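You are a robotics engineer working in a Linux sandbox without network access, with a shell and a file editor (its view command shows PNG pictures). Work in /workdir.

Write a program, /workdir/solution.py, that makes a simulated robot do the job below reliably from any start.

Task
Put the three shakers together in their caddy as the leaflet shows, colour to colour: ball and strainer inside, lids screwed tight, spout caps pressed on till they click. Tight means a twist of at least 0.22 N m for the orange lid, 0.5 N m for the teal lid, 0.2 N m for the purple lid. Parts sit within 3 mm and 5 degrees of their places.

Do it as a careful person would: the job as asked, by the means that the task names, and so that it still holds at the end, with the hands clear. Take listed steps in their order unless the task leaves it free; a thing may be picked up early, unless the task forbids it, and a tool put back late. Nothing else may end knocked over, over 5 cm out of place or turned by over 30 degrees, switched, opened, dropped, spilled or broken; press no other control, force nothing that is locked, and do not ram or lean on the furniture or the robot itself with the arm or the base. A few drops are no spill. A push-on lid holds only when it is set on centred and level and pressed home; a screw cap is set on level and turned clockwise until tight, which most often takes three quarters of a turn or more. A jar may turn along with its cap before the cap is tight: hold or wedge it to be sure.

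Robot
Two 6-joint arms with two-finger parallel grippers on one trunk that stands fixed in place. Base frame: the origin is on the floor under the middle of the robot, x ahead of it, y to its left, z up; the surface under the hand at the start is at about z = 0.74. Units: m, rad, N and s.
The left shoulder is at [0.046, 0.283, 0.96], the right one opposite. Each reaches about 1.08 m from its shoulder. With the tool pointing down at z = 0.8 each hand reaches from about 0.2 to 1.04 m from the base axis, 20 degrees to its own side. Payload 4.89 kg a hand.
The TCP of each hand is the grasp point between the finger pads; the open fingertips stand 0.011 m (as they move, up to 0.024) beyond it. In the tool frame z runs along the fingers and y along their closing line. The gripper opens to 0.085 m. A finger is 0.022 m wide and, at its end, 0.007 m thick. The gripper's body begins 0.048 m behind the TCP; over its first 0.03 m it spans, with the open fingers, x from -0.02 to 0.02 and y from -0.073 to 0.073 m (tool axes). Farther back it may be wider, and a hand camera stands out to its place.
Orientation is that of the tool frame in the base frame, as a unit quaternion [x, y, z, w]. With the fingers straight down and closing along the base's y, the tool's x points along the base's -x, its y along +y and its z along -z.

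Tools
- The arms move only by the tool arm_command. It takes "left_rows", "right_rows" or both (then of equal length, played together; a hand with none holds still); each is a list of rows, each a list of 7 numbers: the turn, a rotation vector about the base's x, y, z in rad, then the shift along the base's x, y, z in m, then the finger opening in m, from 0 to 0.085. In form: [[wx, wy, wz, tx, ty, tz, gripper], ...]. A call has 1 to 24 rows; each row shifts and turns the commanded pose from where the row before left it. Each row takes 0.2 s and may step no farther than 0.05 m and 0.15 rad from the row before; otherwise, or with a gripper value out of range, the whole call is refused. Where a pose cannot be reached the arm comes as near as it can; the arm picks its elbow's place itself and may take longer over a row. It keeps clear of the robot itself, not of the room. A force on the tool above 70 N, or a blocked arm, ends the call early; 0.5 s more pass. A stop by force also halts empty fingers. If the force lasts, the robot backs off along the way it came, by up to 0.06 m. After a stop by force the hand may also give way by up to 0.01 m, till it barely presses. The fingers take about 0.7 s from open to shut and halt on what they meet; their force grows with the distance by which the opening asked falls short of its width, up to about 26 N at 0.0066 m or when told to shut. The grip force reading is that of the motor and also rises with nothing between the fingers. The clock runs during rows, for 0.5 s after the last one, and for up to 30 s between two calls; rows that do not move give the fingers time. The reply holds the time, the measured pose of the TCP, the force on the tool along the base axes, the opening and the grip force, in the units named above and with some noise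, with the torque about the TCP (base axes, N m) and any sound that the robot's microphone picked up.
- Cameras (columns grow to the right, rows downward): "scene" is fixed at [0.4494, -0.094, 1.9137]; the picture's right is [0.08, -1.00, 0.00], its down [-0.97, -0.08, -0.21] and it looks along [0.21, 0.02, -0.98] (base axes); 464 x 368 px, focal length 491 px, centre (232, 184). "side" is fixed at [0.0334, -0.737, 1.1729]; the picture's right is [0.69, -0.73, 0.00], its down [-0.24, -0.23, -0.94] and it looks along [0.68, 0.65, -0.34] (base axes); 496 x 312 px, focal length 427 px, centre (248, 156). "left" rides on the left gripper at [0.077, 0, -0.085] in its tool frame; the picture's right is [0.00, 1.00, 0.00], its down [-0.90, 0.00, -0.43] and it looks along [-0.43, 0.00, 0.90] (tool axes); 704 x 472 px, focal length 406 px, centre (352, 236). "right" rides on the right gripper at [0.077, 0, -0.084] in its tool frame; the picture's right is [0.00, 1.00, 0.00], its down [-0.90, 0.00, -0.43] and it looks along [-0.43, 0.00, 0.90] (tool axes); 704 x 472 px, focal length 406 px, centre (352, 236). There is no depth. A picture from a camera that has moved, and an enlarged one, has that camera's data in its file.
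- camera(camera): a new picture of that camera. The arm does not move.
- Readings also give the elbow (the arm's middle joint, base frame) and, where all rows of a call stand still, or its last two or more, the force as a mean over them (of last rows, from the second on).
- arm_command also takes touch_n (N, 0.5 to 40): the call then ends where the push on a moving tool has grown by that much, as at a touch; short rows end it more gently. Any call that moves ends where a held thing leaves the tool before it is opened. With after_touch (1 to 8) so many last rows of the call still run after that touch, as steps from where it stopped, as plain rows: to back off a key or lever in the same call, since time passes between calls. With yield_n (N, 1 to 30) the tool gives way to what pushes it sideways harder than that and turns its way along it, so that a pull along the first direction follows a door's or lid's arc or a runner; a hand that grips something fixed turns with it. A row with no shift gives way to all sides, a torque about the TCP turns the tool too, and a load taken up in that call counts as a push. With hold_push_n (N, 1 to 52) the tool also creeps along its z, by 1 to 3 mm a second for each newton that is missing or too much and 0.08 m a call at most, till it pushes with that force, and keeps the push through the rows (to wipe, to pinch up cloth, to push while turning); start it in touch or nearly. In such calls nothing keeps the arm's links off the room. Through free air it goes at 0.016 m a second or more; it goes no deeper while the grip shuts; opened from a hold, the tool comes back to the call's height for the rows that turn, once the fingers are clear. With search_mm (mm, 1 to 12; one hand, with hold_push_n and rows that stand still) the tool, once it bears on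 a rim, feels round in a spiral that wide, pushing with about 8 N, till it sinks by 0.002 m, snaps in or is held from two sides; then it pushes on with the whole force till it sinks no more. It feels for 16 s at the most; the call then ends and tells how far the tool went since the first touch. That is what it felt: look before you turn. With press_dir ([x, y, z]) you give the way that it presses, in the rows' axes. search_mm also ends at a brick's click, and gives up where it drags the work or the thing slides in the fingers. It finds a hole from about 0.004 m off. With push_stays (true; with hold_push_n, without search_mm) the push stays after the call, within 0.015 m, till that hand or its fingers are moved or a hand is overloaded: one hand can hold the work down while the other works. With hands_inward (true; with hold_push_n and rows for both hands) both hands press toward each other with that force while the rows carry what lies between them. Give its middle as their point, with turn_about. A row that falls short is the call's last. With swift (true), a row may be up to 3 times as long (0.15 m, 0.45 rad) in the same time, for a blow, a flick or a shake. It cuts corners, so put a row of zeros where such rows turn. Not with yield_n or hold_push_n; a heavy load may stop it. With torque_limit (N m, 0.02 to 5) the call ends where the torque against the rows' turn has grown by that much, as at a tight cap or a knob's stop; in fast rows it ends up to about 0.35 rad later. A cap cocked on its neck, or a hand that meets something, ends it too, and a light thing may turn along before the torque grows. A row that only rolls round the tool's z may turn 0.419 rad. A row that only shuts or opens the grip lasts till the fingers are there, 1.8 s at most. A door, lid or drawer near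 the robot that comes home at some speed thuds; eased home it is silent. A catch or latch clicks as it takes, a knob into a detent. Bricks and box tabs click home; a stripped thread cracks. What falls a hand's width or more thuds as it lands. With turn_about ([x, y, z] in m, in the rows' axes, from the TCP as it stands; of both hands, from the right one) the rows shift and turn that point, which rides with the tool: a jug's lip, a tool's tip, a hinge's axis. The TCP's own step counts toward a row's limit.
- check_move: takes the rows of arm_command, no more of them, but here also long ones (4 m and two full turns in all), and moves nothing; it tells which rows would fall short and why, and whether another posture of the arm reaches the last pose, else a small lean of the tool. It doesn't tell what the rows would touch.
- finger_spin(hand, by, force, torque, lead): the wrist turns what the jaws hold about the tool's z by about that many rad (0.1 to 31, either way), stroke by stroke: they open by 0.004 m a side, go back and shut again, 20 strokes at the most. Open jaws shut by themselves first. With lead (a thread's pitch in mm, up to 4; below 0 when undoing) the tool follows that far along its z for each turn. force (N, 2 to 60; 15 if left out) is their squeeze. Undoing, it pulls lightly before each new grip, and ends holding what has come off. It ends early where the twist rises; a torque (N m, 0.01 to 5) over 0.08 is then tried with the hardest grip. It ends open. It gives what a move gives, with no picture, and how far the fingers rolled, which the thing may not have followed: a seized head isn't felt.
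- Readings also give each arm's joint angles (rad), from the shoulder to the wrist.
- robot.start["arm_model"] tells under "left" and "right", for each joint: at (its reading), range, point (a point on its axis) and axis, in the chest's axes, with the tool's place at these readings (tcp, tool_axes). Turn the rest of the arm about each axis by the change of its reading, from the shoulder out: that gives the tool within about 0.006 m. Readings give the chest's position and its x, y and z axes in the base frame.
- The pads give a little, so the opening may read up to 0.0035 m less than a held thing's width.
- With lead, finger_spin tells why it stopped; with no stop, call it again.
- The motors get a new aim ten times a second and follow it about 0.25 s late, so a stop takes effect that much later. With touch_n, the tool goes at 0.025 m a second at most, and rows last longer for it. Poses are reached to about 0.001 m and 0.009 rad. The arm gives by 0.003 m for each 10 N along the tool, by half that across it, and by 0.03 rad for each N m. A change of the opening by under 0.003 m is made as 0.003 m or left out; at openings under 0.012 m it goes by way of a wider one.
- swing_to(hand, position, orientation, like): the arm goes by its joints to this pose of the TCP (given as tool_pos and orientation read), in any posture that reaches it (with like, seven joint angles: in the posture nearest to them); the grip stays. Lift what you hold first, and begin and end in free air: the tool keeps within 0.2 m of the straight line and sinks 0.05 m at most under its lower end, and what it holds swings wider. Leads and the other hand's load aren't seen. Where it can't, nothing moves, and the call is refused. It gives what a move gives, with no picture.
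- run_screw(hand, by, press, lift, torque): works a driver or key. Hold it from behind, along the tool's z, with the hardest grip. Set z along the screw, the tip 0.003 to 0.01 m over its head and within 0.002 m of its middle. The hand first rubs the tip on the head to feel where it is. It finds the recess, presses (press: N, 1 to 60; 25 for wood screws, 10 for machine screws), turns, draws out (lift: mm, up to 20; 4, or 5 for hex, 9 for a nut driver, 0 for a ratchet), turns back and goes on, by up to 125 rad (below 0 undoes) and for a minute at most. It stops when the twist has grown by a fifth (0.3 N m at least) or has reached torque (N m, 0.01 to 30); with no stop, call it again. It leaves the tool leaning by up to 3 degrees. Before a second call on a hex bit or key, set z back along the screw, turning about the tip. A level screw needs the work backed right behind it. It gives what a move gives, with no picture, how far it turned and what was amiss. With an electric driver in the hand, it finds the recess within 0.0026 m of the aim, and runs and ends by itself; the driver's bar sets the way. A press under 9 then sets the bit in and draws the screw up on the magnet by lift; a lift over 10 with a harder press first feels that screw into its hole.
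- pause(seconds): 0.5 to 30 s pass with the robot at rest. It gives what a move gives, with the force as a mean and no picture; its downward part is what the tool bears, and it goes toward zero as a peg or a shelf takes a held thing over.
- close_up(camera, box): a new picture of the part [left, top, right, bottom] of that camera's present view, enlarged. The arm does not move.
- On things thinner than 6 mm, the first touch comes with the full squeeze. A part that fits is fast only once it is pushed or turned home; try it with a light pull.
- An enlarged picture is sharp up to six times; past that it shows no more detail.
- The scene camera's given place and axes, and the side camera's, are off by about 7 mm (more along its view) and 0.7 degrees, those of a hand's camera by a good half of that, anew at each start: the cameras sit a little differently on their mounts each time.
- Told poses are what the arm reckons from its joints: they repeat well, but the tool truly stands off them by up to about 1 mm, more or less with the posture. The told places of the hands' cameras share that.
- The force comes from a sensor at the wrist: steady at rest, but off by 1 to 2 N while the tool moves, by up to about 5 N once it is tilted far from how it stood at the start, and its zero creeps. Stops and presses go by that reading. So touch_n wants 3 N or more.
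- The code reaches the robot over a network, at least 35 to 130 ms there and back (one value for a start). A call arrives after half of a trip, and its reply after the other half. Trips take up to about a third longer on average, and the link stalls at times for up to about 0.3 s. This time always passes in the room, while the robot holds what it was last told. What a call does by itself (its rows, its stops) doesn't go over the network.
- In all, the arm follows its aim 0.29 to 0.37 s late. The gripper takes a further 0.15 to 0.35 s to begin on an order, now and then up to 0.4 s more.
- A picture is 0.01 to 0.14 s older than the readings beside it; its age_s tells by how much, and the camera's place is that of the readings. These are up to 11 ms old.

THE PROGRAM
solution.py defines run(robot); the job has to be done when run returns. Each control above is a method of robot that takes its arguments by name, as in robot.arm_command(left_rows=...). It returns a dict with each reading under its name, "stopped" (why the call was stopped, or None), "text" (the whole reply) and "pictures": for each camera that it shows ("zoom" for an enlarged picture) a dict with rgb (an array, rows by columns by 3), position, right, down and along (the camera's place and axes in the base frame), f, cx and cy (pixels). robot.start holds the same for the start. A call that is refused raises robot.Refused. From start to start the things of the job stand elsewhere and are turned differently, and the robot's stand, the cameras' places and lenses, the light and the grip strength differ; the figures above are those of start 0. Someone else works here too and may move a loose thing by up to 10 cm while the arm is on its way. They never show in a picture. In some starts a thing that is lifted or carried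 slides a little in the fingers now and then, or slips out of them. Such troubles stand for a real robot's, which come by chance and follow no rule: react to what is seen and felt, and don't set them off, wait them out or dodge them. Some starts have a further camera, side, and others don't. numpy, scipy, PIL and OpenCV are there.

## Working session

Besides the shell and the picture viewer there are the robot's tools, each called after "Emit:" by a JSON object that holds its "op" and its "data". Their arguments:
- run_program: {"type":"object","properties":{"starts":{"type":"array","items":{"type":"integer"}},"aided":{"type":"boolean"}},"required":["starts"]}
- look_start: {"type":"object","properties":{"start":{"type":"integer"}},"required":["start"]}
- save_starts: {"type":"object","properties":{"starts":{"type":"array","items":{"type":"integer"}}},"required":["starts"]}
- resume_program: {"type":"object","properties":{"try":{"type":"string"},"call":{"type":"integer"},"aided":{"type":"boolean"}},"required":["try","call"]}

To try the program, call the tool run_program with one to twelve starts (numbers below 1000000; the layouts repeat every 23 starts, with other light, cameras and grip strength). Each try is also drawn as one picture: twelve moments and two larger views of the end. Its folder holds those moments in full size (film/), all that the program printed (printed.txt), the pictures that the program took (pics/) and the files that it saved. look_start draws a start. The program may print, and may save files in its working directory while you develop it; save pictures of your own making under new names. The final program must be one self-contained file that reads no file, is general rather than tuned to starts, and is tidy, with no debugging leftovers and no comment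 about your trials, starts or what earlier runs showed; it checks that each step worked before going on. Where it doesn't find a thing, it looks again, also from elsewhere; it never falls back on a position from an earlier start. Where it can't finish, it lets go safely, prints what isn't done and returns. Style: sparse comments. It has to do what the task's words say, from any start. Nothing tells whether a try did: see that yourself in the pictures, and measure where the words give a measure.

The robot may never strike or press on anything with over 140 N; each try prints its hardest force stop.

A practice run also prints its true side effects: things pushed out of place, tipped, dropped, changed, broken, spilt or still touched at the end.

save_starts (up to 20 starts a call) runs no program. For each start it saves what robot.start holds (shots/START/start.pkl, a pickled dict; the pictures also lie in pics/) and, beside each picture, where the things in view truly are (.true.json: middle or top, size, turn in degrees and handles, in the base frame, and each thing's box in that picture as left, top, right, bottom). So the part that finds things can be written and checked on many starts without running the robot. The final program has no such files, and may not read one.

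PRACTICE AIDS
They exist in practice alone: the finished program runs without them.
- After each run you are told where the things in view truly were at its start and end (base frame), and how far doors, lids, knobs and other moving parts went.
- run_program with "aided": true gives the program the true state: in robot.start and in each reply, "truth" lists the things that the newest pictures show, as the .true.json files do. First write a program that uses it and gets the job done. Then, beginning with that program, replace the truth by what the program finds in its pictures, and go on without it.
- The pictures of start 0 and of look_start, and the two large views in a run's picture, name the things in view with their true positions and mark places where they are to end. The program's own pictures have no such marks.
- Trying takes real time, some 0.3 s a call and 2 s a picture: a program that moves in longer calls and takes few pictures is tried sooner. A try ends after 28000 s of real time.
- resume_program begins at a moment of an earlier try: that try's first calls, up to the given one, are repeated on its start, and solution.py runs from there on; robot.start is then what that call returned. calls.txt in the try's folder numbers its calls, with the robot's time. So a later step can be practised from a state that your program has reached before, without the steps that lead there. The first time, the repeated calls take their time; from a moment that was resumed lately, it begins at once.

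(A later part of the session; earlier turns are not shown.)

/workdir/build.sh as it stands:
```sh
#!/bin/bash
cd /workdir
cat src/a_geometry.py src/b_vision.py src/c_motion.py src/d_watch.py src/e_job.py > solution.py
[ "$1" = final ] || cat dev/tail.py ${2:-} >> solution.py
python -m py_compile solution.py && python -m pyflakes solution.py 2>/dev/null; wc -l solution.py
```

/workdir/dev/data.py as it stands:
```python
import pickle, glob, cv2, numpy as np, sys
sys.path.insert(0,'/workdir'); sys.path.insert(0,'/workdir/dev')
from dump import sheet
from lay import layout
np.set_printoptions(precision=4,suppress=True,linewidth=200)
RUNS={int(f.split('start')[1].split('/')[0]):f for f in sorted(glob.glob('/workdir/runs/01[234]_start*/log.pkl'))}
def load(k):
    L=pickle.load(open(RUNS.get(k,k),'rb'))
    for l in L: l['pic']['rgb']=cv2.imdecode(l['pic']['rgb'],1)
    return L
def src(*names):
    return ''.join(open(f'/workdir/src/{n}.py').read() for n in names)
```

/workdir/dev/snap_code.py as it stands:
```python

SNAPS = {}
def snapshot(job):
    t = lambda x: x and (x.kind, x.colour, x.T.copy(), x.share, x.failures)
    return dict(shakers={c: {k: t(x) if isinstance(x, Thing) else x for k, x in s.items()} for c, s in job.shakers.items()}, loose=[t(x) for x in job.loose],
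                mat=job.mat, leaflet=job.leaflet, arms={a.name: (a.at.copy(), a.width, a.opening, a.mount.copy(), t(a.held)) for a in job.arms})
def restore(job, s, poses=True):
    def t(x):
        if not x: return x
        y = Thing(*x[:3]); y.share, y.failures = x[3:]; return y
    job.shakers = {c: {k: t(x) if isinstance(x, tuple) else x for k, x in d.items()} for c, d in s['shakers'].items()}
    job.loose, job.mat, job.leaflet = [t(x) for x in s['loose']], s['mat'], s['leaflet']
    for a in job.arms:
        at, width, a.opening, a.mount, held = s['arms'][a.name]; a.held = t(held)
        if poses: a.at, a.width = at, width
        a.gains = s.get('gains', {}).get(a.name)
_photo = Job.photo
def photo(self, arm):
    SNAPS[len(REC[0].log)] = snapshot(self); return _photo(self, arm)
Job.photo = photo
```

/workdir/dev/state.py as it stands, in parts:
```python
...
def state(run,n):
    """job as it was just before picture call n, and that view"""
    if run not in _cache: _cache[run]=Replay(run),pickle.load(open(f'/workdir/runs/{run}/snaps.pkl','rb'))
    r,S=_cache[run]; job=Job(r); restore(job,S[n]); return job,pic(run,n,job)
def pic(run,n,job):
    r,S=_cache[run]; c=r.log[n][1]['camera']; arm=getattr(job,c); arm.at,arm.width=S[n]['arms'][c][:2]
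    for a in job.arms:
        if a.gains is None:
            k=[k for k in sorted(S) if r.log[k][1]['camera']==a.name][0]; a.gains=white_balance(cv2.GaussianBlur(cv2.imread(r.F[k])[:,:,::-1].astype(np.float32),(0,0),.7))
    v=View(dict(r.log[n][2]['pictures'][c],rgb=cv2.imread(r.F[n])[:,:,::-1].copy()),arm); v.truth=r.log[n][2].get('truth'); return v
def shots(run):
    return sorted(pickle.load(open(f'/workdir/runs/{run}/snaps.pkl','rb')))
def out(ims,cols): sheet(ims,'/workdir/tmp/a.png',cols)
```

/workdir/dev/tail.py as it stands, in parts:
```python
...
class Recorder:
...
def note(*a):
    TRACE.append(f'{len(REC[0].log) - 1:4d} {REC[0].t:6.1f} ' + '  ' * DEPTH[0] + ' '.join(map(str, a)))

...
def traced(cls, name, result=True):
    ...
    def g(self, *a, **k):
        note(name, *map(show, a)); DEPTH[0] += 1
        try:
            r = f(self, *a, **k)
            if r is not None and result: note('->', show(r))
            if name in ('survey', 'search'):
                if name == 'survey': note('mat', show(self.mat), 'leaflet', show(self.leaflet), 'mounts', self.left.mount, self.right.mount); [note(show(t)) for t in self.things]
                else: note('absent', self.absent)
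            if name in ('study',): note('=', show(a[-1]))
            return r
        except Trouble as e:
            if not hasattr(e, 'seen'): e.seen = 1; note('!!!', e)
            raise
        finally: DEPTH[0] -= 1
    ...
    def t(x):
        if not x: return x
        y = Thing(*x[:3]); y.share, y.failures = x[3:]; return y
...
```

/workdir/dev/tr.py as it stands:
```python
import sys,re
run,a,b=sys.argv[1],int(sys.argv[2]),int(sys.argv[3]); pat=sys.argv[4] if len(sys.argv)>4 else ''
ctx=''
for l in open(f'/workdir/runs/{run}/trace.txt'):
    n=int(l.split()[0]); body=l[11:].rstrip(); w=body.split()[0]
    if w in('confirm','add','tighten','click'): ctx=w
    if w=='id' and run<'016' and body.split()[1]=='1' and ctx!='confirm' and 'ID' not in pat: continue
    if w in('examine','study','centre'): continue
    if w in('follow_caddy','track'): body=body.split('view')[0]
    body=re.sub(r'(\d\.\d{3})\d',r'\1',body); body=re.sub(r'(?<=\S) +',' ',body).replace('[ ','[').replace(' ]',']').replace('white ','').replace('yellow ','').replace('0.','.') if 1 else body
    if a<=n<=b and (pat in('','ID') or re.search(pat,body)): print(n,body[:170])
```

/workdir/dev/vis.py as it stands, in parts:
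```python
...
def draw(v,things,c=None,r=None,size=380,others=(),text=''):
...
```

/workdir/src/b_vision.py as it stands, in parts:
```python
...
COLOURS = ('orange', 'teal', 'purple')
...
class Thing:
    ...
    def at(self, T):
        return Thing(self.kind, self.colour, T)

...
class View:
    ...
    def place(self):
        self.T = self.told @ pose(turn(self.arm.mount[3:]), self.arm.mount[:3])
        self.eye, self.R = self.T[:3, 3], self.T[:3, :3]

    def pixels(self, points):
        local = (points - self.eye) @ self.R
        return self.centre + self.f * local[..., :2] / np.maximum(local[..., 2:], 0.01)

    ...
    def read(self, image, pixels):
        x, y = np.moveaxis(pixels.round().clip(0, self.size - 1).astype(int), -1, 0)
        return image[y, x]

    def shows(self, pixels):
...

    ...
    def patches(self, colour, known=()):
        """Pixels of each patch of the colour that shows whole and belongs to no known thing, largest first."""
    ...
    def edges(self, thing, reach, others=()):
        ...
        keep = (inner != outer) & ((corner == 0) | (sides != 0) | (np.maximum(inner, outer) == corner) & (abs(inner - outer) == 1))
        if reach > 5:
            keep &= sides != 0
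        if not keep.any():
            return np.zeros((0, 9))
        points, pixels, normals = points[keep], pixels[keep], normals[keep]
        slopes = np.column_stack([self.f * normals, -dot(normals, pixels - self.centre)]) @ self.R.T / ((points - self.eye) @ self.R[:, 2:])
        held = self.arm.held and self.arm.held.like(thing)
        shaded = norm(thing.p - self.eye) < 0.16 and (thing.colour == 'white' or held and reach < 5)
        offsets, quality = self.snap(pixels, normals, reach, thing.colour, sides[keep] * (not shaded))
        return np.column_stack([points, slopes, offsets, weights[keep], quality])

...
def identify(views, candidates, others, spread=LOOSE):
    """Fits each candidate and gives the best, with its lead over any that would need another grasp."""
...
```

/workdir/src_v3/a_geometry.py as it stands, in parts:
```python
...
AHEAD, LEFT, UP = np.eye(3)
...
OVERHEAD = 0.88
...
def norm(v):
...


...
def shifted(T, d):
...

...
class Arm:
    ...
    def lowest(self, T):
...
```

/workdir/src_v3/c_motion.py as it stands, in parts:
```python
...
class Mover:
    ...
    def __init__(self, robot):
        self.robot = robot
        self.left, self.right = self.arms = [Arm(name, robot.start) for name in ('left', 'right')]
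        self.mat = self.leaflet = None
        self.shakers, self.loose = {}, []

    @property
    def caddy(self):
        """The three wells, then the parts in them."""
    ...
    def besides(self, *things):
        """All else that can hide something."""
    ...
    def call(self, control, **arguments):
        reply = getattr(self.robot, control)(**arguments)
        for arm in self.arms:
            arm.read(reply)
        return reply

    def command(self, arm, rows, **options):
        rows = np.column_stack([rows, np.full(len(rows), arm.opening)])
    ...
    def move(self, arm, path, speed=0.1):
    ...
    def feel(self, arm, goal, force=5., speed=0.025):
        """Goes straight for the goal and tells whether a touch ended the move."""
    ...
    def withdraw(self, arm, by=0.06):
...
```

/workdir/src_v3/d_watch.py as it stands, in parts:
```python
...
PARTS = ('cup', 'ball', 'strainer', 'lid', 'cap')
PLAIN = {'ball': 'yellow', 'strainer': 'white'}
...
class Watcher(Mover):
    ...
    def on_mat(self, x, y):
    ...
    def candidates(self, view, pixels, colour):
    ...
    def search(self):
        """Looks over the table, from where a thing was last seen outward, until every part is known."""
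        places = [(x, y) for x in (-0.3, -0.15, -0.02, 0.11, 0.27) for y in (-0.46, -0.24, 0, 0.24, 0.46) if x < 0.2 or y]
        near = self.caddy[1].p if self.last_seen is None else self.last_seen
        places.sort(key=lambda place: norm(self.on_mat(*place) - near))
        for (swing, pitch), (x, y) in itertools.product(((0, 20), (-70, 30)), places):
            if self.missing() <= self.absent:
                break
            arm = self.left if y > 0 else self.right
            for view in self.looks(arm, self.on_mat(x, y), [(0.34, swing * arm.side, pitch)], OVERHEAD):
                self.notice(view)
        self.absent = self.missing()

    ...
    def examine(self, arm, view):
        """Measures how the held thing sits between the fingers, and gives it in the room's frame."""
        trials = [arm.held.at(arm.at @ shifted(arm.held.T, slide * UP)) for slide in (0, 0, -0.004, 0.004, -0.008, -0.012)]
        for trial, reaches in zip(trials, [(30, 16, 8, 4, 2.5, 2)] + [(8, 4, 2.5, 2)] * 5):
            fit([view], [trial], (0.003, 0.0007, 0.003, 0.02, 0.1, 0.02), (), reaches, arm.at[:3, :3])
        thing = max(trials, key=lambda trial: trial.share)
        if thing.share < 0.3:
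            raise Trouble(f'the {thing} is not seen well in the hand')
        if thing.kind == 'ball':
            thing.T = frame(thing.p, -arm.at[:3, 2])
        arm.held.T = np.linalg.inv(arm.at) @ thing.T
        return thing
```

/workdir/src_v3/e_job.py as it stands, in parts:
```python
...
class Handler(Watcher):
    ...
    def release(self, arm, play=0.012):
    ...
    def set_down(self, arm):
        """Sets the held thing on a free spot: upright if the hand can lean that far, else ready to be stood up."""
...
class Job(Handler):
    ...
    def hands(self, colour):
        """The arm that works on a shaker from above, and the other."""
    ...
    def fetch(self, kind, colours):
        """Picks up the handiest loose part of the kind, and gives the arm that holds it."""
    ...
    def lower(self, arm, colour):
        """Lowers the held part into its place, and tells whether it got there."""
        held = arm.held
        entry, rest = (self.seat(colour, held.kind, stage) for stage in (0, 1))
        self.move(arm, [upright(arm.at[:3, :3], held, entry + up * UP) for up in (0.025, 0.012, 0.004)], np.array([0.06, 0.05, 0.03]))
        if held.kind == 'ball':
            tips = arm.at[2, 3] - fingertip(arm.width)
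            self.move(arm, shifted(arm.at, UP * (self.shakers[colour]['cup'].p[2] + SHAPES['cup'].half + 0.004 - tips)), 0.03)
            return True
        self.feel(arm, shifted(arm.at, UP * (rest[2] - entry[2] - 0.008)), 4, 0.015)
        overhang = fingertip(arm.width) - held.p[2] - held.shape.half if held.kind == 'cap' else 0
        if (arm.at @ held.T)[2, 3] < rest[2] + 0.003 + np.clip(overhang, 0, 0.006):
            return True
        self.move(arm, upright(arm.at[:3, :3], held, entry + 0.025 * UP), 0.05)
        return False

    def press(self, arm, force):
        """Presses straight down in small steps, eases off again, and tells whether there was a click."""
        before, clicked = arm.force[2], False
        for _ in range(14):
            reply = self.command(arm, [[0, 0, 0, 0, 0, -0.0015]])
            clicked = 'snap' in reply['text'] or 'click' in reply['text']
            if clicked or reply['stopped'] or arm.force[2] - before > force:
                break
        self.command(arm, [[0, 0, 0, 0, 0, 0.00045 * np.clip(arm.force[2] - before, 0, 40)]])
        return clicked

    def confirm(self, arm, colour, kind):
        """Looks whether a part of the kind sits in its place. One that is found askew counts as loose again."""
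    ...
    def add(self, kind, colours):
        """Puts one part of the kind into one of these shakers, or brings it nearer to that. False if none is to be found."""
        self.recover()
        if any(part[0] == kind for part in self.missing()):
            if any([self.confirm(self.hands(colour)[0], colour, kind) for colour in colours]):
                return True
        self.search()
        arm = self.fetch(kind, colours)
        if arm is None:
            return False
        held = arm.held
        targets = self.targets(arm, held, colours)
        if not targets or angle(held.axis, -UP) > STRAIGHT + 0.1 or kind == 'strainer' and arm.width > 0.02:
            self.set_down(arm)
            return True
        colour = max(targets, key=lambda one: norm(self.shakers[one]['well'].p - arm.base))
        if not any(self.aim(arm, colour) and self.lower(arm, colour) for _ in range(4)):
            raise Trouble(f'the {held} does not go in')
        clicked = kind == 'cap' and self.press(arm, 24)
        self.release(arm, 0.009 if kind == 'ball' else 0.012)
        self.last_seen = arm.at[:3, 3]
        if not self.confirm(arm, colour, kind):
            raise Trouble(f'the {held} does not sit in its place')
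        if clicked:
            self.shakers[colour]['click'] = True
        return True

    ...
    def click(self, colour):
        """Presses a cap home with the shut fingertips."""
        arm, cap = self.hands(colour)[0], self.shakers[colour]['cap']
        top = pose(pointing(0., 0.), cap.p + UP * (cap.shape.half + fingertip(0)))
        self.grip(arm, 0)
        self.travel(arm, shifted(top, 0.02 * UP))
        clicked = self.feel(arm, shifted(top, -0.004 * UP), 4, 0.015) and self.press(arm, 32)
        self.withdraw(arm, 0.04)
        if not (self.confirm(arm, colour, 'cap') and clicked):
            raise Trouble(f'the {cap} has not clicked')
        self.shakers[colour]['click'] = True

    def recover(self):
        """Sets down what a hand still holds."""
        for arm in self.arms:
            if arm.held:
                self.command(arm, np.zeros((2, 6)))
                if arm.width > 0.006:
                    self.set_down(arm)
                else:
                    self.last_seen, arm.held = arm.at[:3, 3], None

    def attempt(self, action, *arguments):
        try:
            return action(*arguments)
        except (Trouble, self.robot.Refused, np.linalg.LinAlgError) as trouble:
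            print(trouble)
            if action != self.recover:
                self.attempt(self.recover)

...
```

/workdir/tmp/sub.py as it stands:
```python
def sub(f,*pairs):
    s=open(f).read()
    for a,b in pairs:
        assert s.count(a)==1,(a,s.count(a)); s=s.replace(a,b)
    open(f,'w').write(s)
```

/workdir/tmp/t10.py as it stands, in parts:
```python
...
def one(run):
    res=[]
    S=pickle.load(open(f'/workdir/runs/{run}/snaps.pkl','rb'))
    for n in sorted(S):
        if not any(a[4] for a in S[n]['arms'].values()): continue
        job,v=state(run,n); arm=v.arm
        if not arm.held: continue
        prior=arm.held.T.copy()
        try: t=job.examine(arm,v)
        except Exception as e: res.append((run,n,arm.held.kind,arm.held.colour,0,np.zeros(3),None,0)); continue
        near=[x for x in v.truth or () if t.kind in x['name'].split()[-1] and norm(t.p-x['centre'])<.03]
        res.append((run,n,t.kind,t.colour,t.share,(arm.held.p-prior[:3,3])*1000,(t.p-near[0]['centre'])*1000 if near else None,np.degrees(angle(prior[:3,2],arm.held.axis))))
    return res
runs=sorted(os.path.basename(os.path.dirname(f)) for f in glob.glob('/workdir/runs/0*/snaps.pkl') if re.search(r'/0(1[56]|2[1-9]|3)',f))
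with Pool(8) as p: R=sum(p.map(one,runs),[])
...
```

View /workdir/tmp/a.png

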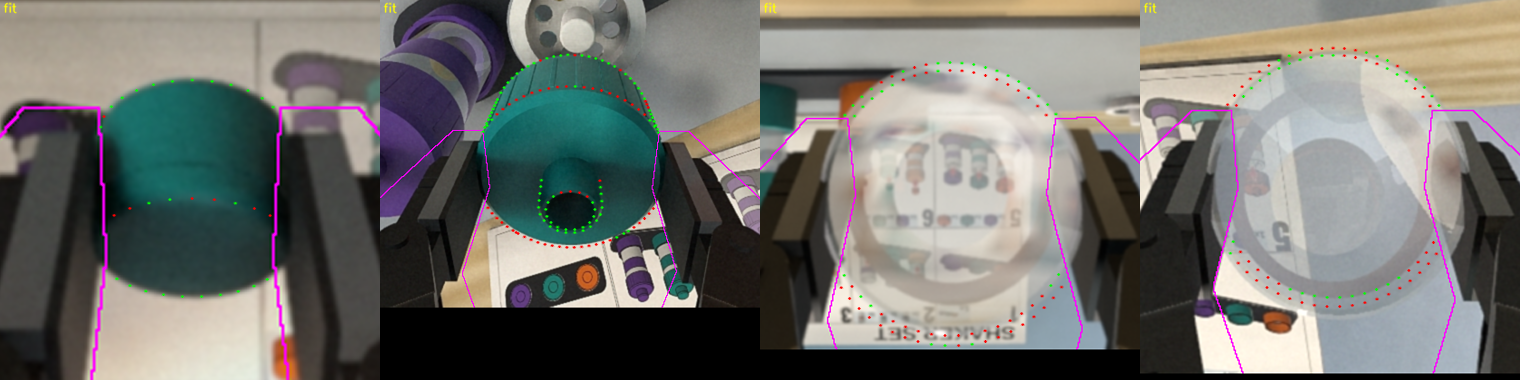

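```bash
cd /workdir; cat > tmp/e1.py <<'E'
import sys; sys.path.insert(0,'/workdir/tmp')
from sub import sub
sub('src/d_watch.py',
("""        trials = [arm.held.at(arm.at @ shifted(arm.held.T, slide * UP)) for slide in (0, 0, -0.004, 0.004, -0.008, -0.012)]
        for trial, reaches in zip(trials, [(30, 16, 8, 4, 2.5, 2)] + [(8, 4, 2.5, 2)] * 5):
""","""        trials = [arm.held.at(arm.at @ shifted(arm.held.T, 0.004 * slide * UP)) for slide in (0, 0, -1, 1, -2, 2, -3, 3)]
        for trial in trials:
            reaches = (30, 16, 8, 4, 2.5, 2) if trial is trials[0] else (8, 4, 2.5, 2)
"""))
E
python tmp/e1.py; OMP_NUM_THREADS=1 python tmp/t10.py tmp/p.py 1; sed -i 's/held and reach < 5/held and reach < 10/' src/b_vision.py; OMP_NUM_THREADS=1 python tmp/t10.py tmp/p.py 1
```

```text
cup 180 share [0.   0.72 0.76 0.79] err xy [1.2 1.9 4.2] z [0.3 0.9 2.5] moved [0.8 1.3 7.5]
ball 155 share [0.53 0.72 0.8  0.82] err xy [0.6 1.3 1.9] z [0.5 1.2 1.5] moved [0.7 1.8 4.8]
strainer 159 share [0.55 0.6  0.65 0.68] err xy [1.1 1.7 2.3] z [0.3 0.7 1.2] moved [0.9 1.5 3.7]
lid 151 share [0.64 0.71 0.77 0.8 ] err xy [0.6 1.2 1.8] z [0.3 0.7 1.6] moved [ 0.5  0.9 13.1]
cap 395 share [0.   0.65 0.72 0.75] err xy [0.8 1.5 6.8] z [0.5 1.2 7.4] moved [ 0.7  2.7 11.3]
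015_start0 894 cap teal 0.61 [ 6.3  1.6 -9.2] [-3.3 -6.   7.4] 5.5
015_start10 82 cup orange 0.33 [ 1.  -0.1 -1.2] [-4.1 -1.   0.6] 0.5
015_start10 208 strainer white 0.55 [ 0.1 -0.5 -1.1] [-1.3 -0.  -0. ] 0.2
015_start10 229 strainer white 0.55 [ 0.6  0.1 -0.9] [-1.1 -0.7 -0.1] 0.9
015_start11 200 cup orange 0.32 [-0.3  0.   4.1] [ 3.4 -1.2 -2.5] 0.4
015_start3 104 ball yellow 0.53 [ 0.8  0.9 -1.6] [-1.5  0.2  1.1] 0.2
015_start5 94 cup orange 0.00 [0. 0. 0.] None 0.0
015_start6 676 cap orange 0.00 [0. 0. 0.] None 0.0
015_start6 848 cap teal 0.81 [-2.2  0.9  2.5] [ 2.5  2.1 -2. ] 7.4
015_start7 210 strainer white 0.56 [ 0.  -0.5 -0.1] [ 0.2 -0.7  0.4] 1.0
015_start9 709 cap orange 0.00 [0. 0. 0.] None 0.0
015_start9 776 cap teal 0.61 [ 0.9 -0.1 -0.7] [-2.5  0.1  1. ] 4.2
016_start16 528 cap purple 0.74 [-0.8  0.   0.6] [ 2.6 -0.1 -1.1] 1.4
021_start235 196 strainer white 0.58 [0.3 1.5 0.2] None 1.2
cup 180 share [0.   0.72 0.76 0.79] err xy [1.1 1.9 4.2] z [0.3 0.9 2.5] moved [0.8 1.3 7.5]
ball 155 share [0.65 0.72 0.8  0.82] err xy [0.6 1.3 1.9] z [0.5 1.1 1.4] moved [0.7 1.6 4.8]
strainer 159 share [0.55 0.6  0.65 0.68] err xy [1.1 1.7 2.3] z [0.3 0.7 1.2] moved [0.9 1.5 3.7]
lid 151 share [0.67 0.73 0.78 0.8 ] err xy [0.6 1.1 1.7] z [0.3 0.8 1.6] moved [ 0.5  0.9 12.9]
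cap 395 share [0.   0.64 0.72 0.75] err xy [0.8 1.5 2.8] z [0.5 1.2 2.5] moved [0.7 2.8 9.6]
015_start10 82 cup orange 0.33 [ 1.  -0.1 -1.2] [-4.1 -1.   0.6] 0.5
015_start10 208 strainer white 0.55 [ 0.1 -0.5 -1.1] [-1.3 -0.  -0. ] 0.2
015_start10 229 strainer white 0.55 [ 0.6  0.1 -0.9] [-1.1 -0.7 -0.1] 0.9
015_start11 200 cup orange 0.32 [-0.3  0.   4.1] [ 3.4 -1.2 -2.5] 0.4
015_start11 641 cap purple 0.68 [ 2.2  0.  -2.8] [-2.7  0.1  0.7] 5.2
015_start11 645 cap purple 0.69 [ 2.1 -0.1 -2.5] [-2.8  0.4  0.7] 5.5
015_start5 94 cup orange 0.00 [0. 0. 0.] None 0.0
015_start6 676 cap orange 0.00 [0. 0. 0.] None 0.0
015_start7 210 strainer white 0.56 [ 0.  -0.5 -0.1] [ 0.2 -0.7  0.4] 1.0
015_start9 709 cap orange 0.00 [0. 0. 0.] None 0.0
021_start235 196 strainer white 0.58 [0.3 1.5 0.2] None 1.2
```

```bash
cd /workdir; python - <<'E'
import pickle,glob,re,collections
C=collections.Counter()
for f in sorted(glob.glob('/workdir/runs/02[12]_*/log.pkl')+glob.glob('/workdir/runs/016_*/log.pkl')):
    L=pickle.load(open(f,'rb')); h=[]
    for n,(name,k,r) in enumerate(L):
        if isinstance(r,dict) and 'heard' in r['text']:
            h.append((n,re.search(r'heard: ([^\n]*)',r['text']).group(1))); C[h[-1][1]]+=1
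    print(f.split('/')[-2],h)
print(C)
E
```

```text
016_start1 [(142, 'thud'), (162, 'thud'), (182, 'thud'), (537, 'snap'), (562, 'snap'), (587, 'snap')]
016_start12 [(106, 'thud'), (126, 'thud'), (146, 'thud'), (508, 'snap'), (534, 'snap'), (560, 'snap')]
016_start13 [(107, 'thud'), (127, 'thud'), (147, 'thud'), (506, 'snap'), (531, 'snap'), (556, 'snap')]
016_start14 [(124, 'thud'), (144, 'thud'), (164, 'thud'), (515, 'snap'), (540, 'snap'), (558, 'thud'), (587, 'snap')]
016_start15 [(166, 'thud'), (186, 'thud'), (206, 'thud'), (567, 'snap'), (592, 'snap'), (617, 'snap')]
016_start16 [(105, 'thud'), (125, 'thud'), (145, 'thud'), (483, 'snap'), (508, 'snap'), (534, 'snap')]
016_start17 [(139, 'thud'), (159, 'thud'), (179, 'thud'), (519, 'snap'), (544, 'snap'), (568, 'snap')]
016_start18 [(228, 'thud'), (248, 'thud'), (268, 'thud'), (601, 'snap'), (632, 'snap'), (657, 'snap')]
016_start19 [(107, 'thud'), (127, 'thud'), (147, 'thud'), (357, 'thud'), (466, 'thud')]
016_start20 [(105, 'thud'), (125, 'thud'), (145, 'thud'), (511, 'snap'), (538, 'snap'), (563, 'snap')]
016_start21 [(176, 'thud'), (196, 'thud'), (216, 'thud'), (1298, 'snap'), (1323, 'snap')]
016_start22 []
021_start22 [(106, 'thud'), (126, 'thud'), (146, 'thud'), (484, 'snap'), (524, 'snap'), (549, 'snap')]
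021_start230 [(106, 'thud'), (126, 'thud'), (146, 'thud'), (533, 'snap'), (558, 'snap'), (584, 'snap')]
021_start232 [(105, 'thud'), (125, 'thud'), (145, 'thud'), (490, 'snap'), (515, 'snap'), (542, 'snap')]
021_start233 [(125, 'thud'), (485, 'snap'), (510, 'snap'), (535, 'snap')]
021_start234 [(106, 'thud'), (127, 'thud'), (148, 'thud'), (185, 'thud'), (535, 'snap'), (565, 'snap'), (591, 'snap')]
021_start235 [(137, 'thud'), (157, 'thud'), (177, 'thud'), (519, 'snap'), (544, 'snap'), (569, 'snap')]
021_start236 []
021_start239 [(163, 'thud'), (186, 'thud'), (531, 'snap'), (560, 'snap'), (585, 'snap')]
021_start240 []
021_start241 [(84, 'thud')]
021_start249 [(81, 'thud')]
021_start251 [(176, 'thud'), (196, 'thud'), (216, 'thud'), (744, 'snap'), (781, 'snap')]
022_start254 [(154, 'thud'), (174, 'thud'), (194, 'thud'), (524, 'snap'), (549, 'snap'), (574, 'snap')]
022_start259 [(181, 'thud'), (201, 'thud'), (221, 'thud'), (553, 'snap'), (578, 'snap'), (621, 'snap')]
022_start260 [(105, 'thud'), (125, 'thud'), (145, 'thud'), (486, 'snap'), (511, 'snap'), (536, 'snap')]
022_start261 [(106, 'thud'), (126, 'thud'), (146, 'thud'), (483, 'snap'), (509, 'snap'), (530, 'snap')]
022_start263 [(125, 'thud'), (145, 'thud'), (165, 'thud'), (509, 'snap'), (534, 'snap'), (599, 'snap')]
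022_start264 [(150, 'thud'), (170, 'thud'), (190, 'thud'), (522, 'snap'), (548, 'snap'), (592, 'snap')]
022_start265 [(106, 'thud'), (126, 'thud'), (146, 'thud'), (480, 'snap'), (506, 'snap'), (532, 'snap')]
022_start266 [(107, 'thud'), (127, 'thud'), (147, 'thud'), (496, 'snap'), (534, 'snap'), (559, 'snap')]
022_start267 [(124, 'thud'), (144, 'thud'), (164, 'thud'), (498, 'snap'), (523, 'snap'), (549, 'snap')]
022_start268 [(170, 'thud'), (190, 'thud'), (210, 'thud'), (558, 'snap'), (583, 'snap'), (608, 'snap')]
022_start272 [(107, 'thud'), (127, 'thud'), (147, 'thud'), (513, 'snap'), (538, 'snap'), (563, 'snap')]
022_start274 [(149, 'thud'), (169, 'thud'), (189, 'thud'), (548, 'snap'), (573, 'snap'), (598, 'snap')]
Counter({'thud': 96, 'snap': 88})
```

```bash
cd /workdir; python - <<'E'
import pickle
L=pickle.load(open('/workdir/runs/022_start261/log.pkl','rb'))
print(L[528][2].keys()); print(L[528][2]['text'])
E
for r in 022_start264 022_start259 022_start268; do echo $r; python dev/tr.py $r 0 900 '!!!|nudge|set_down|pick|False|tighten|click' | cut -c1-120; done
```

```text
dict_keys(['stopped', 'text', 'taken', 'pictures'])
taken
022_start264
71    pick left <teal cup [.79 .343 .802] tilt 1.1 sh .75>
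92    pick left <orange cup [.735 .260 .802] tilt .0 sh .80>
112    pick left <purple cup [.738 .492 .795] tilt .3 sh .79>
133    pick right <ball [.813 -.121 .756] tilt .0 sh .81>
154    pick right <ball [.606 -.397 .755] tilt .0 sh .84>
174    pick right <ball [.620 -.178 .754] tilt .0 sh .80>
194    pick left <strainer [.575 .154 .758] tilt 1.0 sh .92>
215    pick left <strainer [.665 .354 .759] tilt .7 sh .85>
235    pick left <strainer [.568 .079 .756] tilt 18.7 sh .90>
255    pick right <teal lid [.787 -.225 .770] tilt .0 sh .84>
276    pick right <purple lid [.680 -.528 .761] tilt 3.2 sh .81>
296    pick right <orange lid [.826 -.453 .767] tilt 11.5 sh .82>
317  tighten orange
379  tighten purple
441  tighten teal
501    pick right <purple cap [.448 -.187 .748] tilt 1.3 sh .83>
528    pick right <orange cap [.609 -.106 .757] tilt .0 sh .87>
554    pick right <teal cap [.556 -.226 .753] tilt 86.9 sh .66>
567    set_down right
572    pick right <teal cap [.501 -.230 .749] tilt .0 sh .00>
022_start259
35      -> False
41      -> False
47      -> False
104    pick left <purple cup [.696 .071 .798] tilt .8 sh .73>
124    pick left <orange cup [.772 .238 .798] tilt 11.7 sh .81>
144    pick left <teal cup [.842 .259 .794] tilt .0 sh .74>
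164    pick right <ball [.510 -.164 .760] tilt .0 sh .87>
185    pick right <ball [.611 -.466 .758] tilt .0 sh .87>
205    pick right <ball [.622 -.208 .758] tilt .0 sh .88>
225    pick left <strainer [.653 .233 .759] tilt .2 sh .91>
246    pick left <strainer [.468 .226 .752] tilt 21.3 sh .65>
266    pick left <strainer [.615 .415 .757] tilt 21.2 sh .85>
286    pick right <orange lid [.674 -.339 .770] tilt .5 sh .92>
307    pick right <teal lid [.804 -.481 .761] tilt .4 sh .88>
327    pick right <purple lid [.881 -.359 .763] tilt .6 sh .89>
347  tighten orange
412  tighten purple
474  tighten teal
532    pick right <orange cap [.429 -.197 .749] tilt .0 sh .87>
559    pick right <purple cap [.750 -.3 .755] tilt 65.9 sh .77>
584    pick right <teal cap [.531 -.467 .752] tilt 89.8 sh .82>
595    set_down right
600    pick right <teal cap [.539 -.300 .757] tilt .0 sh .00>
022_start268
35      -> False
41      -> False
47      -> False
91    pick left <orange cup [.644 .467 .794] tilt .5 sh .77>
112    pick left <purple cup [.533 .021 .803] tilt .5 sh .72>
132    pick left <teal cup [.902 .247 .795] tilt 1.1 sh .72>
152    pick right <ball [.812 -.390 .756] tilt .0 sh .75>
174    pick right <ball [.528 -.441 .757] tilt .0 sh .79>
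194    pick right <ball [.663 -.216 .758] tilt .0 sh .85>
214    pick left <strainer [.642 .312 .757] tilt 1.4 sh .85>
235    pick left <strainer [.539 .285 .759] tilt .0 sh .90>
255    pick left <strainer [.509 .133 .756] tilt 14.3 sh .94>
267      !!! the fingers missed the strainer
267    pick left <strainer [.509 .135 .755] tilt 13.9 sh .90>
270        !!! the strainer is not where it was
270    pick left <strainer [.481 .184 .751] tilt .3 sh .86>
290    pick right <teal lid [.580 -.250 .770] tilt .0 sh .84>
311    pick right <purple lid [.526 -.110 .770] tilt .4 sh .79>
331    pick right <orange lid [.656 -.514 .763] tilt .5 sh .83>
352  tighten orange
415  tighten purple
476  tighten teal
537    pick right <purple cap [.870 -.332 .748] tilt .0 sh .85>
564    pick right <teal cap [.448 -.167 .748] tilt 11.5 sh .59>
589    pick right <orange cap [.736 -.116 .757] tilt 18.3 sh .88>
```

```bash
cd /workdir; cat > tmp/t11.py <<'E'
import sys; sys.path.insert(0,'/workdir/dev')
from state import *
import glob,os
for f in sorted(glob.glob('/workdir/runs/02[1-9]_*/snaps.pkl')+glob.glob('/workdir/runs/016_*/snaps.pkl')):
    run=f.split('/')[-2]
    if len(sys.argv)>1 and not run.startswith(sys.argv[1]): continue
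    S=pickle.load(open(f,'rb')); last=None; o=[]
    for n in sorted(S):
        s=S[n]
        if not s['loose'] or n>260: continue
        have=[t[:2] for t in s['loose']]+[t[:2] for d in s['shakers'].values() for t in d.values() if isinstance(t,tuple)]+[a[4][:2] for a in s['arms'].values() if a[4]]
        wanted=[(k,PLAIN.get(k,c)) for k in PARTS for c in COLOURS]
        m=sorted({f'{c} {k}' for k,c in wanted if wanted.count((k,c))>have.count((k,c))})
        if last is None or set(m)<set(last) or not m: 
            if m!=last: o.append((n,m))
            last=m
        if not m: break
    print(run,o)
E
python tmp/t11.py
```

```text
016_start1 [(30, [])]
016_start12 [(30, [])]
016_start13 [(30, [])]
016_start14 [(30, [])]
016_start15 [(31, ['orange cup', 'orange lid']), (62, ['orange cup']), (90, [])]
016_start16 [(30, [])]
016_start17 [(30, [])]
016_start18 [(31, ['orange lid']), (75, [])]
016_start19 [(30, [])]
016_start20 [(30, [])]
016_start21 [(31, ['teal cap']), (56, [])]
016_start22 []
021_start22 [(30, [])]
021_start230 [(30, [])]
021_start232 [(30, [])]
021_start233 [(30, [])]
021_start234 [(30, [])]
021_start235 [(31, ['orange lid']), (44, [])]
021_start236 []
021_start239 [(30, [])]
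021_start240 [(31, ['teal lid']), (44, [])]
021_start241 [(31, ['purple lid']), (74, [])]
021_start249 [(30, [])]
021_start251 [(31, ['teal cap']), (56, [])]
022_start254 [(31, ['yellow ball']), (44, [])]
022_start259 [(31, ['teal cup']), (106, [])]
022_start260 [(30, [])]
022_start261 [(30, [])]
022_start263 [(30, [])]
022_start264 [(30, ['purple lid']), (74, [])]
022_start265 [(30, [])]
022_start266 [(30, [])]
022_start267 [(30, [])]
022_start268 [(31, ['orange cup', 'orange lid']), (91, ['orange lid']), (94, [])]
022_start272 [(30, [])]
022_start274 [(30, [])]
```

```bash
cd /workdir; cat > tmp/t9.py <<'E'
import sys; sys.path.insert(0,'/workdir/dev')
from state import *
ims=[]
run,p,colour,last=sys.argv[1],np.array(eval(sys.argv[2])),sys.argv[3],int(sys.argv[4])
job,_=state(run,last+2 if last+2 in shots(run) else [n for n in shots(run) if n>last][0])
job.loose=[t for t in job.loose if norm(t.p-p)>.02]
for n in shots(run):
    if n>last: break
    v=pic(run,n,job); u=v.pixels(p)
    if not v.shows(u[None])[0] or (p-v.eye)@v.R[:,2]<0: continue
    txt='nopatch'
    for px in v.patches(colour,job.things):
        if norm(px.mean(0)-u)<.04*v.f/norm(p-v.eye):
            c=job.candidates(v,px,colour)
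            txt='nocand'
            if c:
                t=identify([v],c,job.besides()); txt=f'{t.kind} {np.degrees(t.tilt):.0f} {t.share:.2f} {t.score:.0f} {norm(t.p-p)*1000:.0f}'
    ims.append(draw(v,[],p,.09,size=250,text=f'{n} {txt}'))
out(ims,6)
E
python tmp/t9.py 022_start259 '[0.841,0.259,0.795]' teal 104
```

```text
(no output)
```

View /workdir/tmp/a.png

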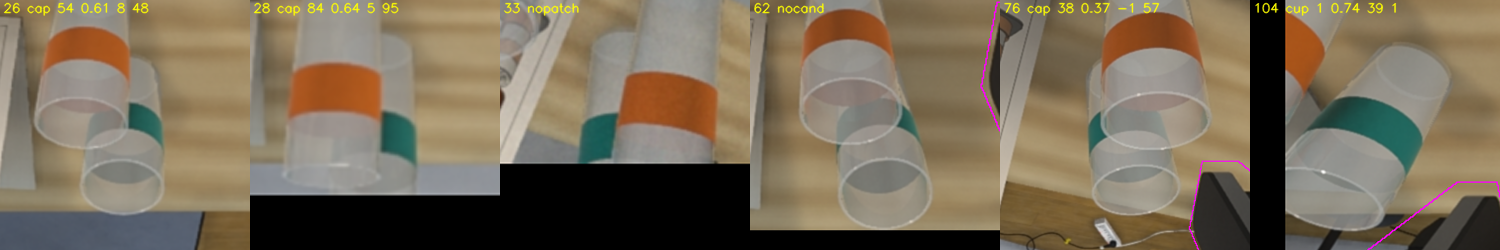

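```bash
cd /workdir; cat > tmp/e1.py <<'E'
import sys; sys.path.insert(0,'/workdir/tmp')
from sub import sub
sub('src/c_motion.py',
("""        self.shakers, self.loose = {}, []
""","""        self.shakers, self.loose, self.clicked = {}, [], False
"""),
("""            arm.read(reply)
        return reply
""","""            arm.read(reply)
        self.clicked |= 'snap' in reply['text'] or 'click' in reply['text']
        return reply
"""))
sub('src/e_job.py',
("""        if (arm.at @ held.T)[2, 3] < rest[2] + 0.003 + np.clip(overhang, 0, 0.006):
""","""        if self.clicked or (arm.at @ held.T)[2, 3] < rest[2] + 0.003 + np.clip(overhang, 0, 0.006):
"""),
("""        \"\"\"Presses straight down in small steps, eases off again, and tells whether there was a click.\"\"\"
        before, clicked = arm.force[2], False
        for _ in range(14):
            reply = self.command(arm, [[0, 0, 0, 0, 0, -0.0015]])
            clicked = 'snap' in reply['text'] or 'click' in reply['text']
            if clicked or reply['stopped'] or arm.force[2] - before > force:
                break
        self.command(arm, [[0, 0, 0, 0, 0, 0.00045 * np.clip(arm.force[2] - before, 0, 40)]])
        return clicked
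""","""        \"\"\"Presses straight down in small steps until a click or the force is reached, and eases off again.\"\"\"
        before = arm.force[2]
        for _ in range(14):
            if self.clicked or arm.force[2] - before > force or self.command(arm, [[0, 0, 0, 0, 0, -0.0015]])['stopped']:
                break
        self.command(arm, [[0, 0, 0, 0, 0, 0.00045 * np.clip(arm.force[2] - before, 0, 40)]])
"""),
("""        if arm is None:
            return False
        held = arm.held
""","""        if arm is None:
            self.absent = set()
            return False
        held, self.clicked = arm.held, False
"""),
("""        clicked = kind == 'cap' and self.press(arm, 24)
        self.release(arm, 0.009 if kind == 'ball' else 0.012)
""","""        if kind == 'cap':
            self.press(arm, 24)
        self.release(arm, 0.009 if kind == 'ball' else 0.012)
"""),
("""        if clicked:
            self.shakers[colour]['click'] = True
""","""        if kind == 'cap' and self.clicked:
            self.shakers[colour]['click'] = True
"""),
("""        clicked = self.feel(arm, shifted(top, -0.004 * UP), 4, 0.015) and self.press(arm, 32)
        self.withdraw(arm, 0.04)
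        if not (self.confirm(arm, colour, 'cap') and clicked):
""","""        self.clicked = False
        if self.feel(arm, shifted(top, -0.006 * UP), 4, 0.015):
            self.press(arm, 32)
        self.withdraw(arm, 0.04)
        if not (self.confirm(arm, colour, 'cap') and self.clicked):
"""),
("""        try:
            return action(*arguments)
        except (Trouble, self.robot.Refused, np.linalg.LinAlgError) as trouble:
""","""        \"\"\"Runs a step. If it fails in any way, says why and empties the hands.\"\"\"
        try:
            return action(*arguments)
        except Exception as trouble:
"""))
sub('src/d_watch.py',
("""        \"\"\"Looks over the table, from where a thing was last seen outward, until every part is known.\"\"\"
""","""        \"\"\"Looks over the table until every part is known, first where a thing was last seen, or else at the ends.\"\"\"
"""),
("""        near = self.caddy[1].p if self.last_seen is None else self.last_seen
        places.sort(key=lambda place: norm(self.on_mat(*place) - near))
""","""        places.sort(key=lambda place: (-abs(place[1]), place[1]) if self.last_seen is None else norm(self.on_mat(*place) - self.last_seen))
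"""))
sub('dev/tail.py',
("""        except Trouble as e:
            if not hasattr(e, 'seen'): e.seen = 1; note('!!!', e)
""","""        except Exception as e:
            if not hasattr(e, 'seen'):
                e.seen = 1; note('!!!', e)
                if not isinstance(e, Trouble): print('BUG', traceback.format_exc()[-900:])
"""))
E
python tmp/e1.py; ./build.sh
```

```text
1595 solution.py
```

```bash
cd /workdir; cat > tmp/e1.py <<'E'
import sys; sys.path.insert(0,'/workdir/tmp')
from sub import sub
sub('src/e_job.py',
("""        self.search()
        arm = self.fetch(kind, colours)
""","""        self.search()
        self.clicked = False
        arm = self.fetch(kind, colours)
"""),
("        held, self.clicked = arm.held, False\n","        held = arm.held\n"),
("""                if arm.width > 0.006:
                    self.set_down(arm)
                else:
                    self.last_seen, arm.held = arm.at[:3, 3], None
""","""                if arm.width < 0.006:
                    self.last_seen, arm.held = arm.at[:3, 3], None
                elif self.clicked and arm.held.kind == 'cap':
                    self.release(arm)
                else:
                    self.move(arm, shifted(arm.at, UP * np.clip(OVERHEAD + 0.03 - arm.lowest(arm.at), 0, 0.06)), 0.05)
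                    self.set_down(arm)
"""),
('''"""Sets down what a hand still holds."""''','''"""Sets down what a hand still holds; a cap that has clicked on stays where it is."""'''))
E
python tmp/e1.py; ./build.sh
```

```text
1599 solution.py
```

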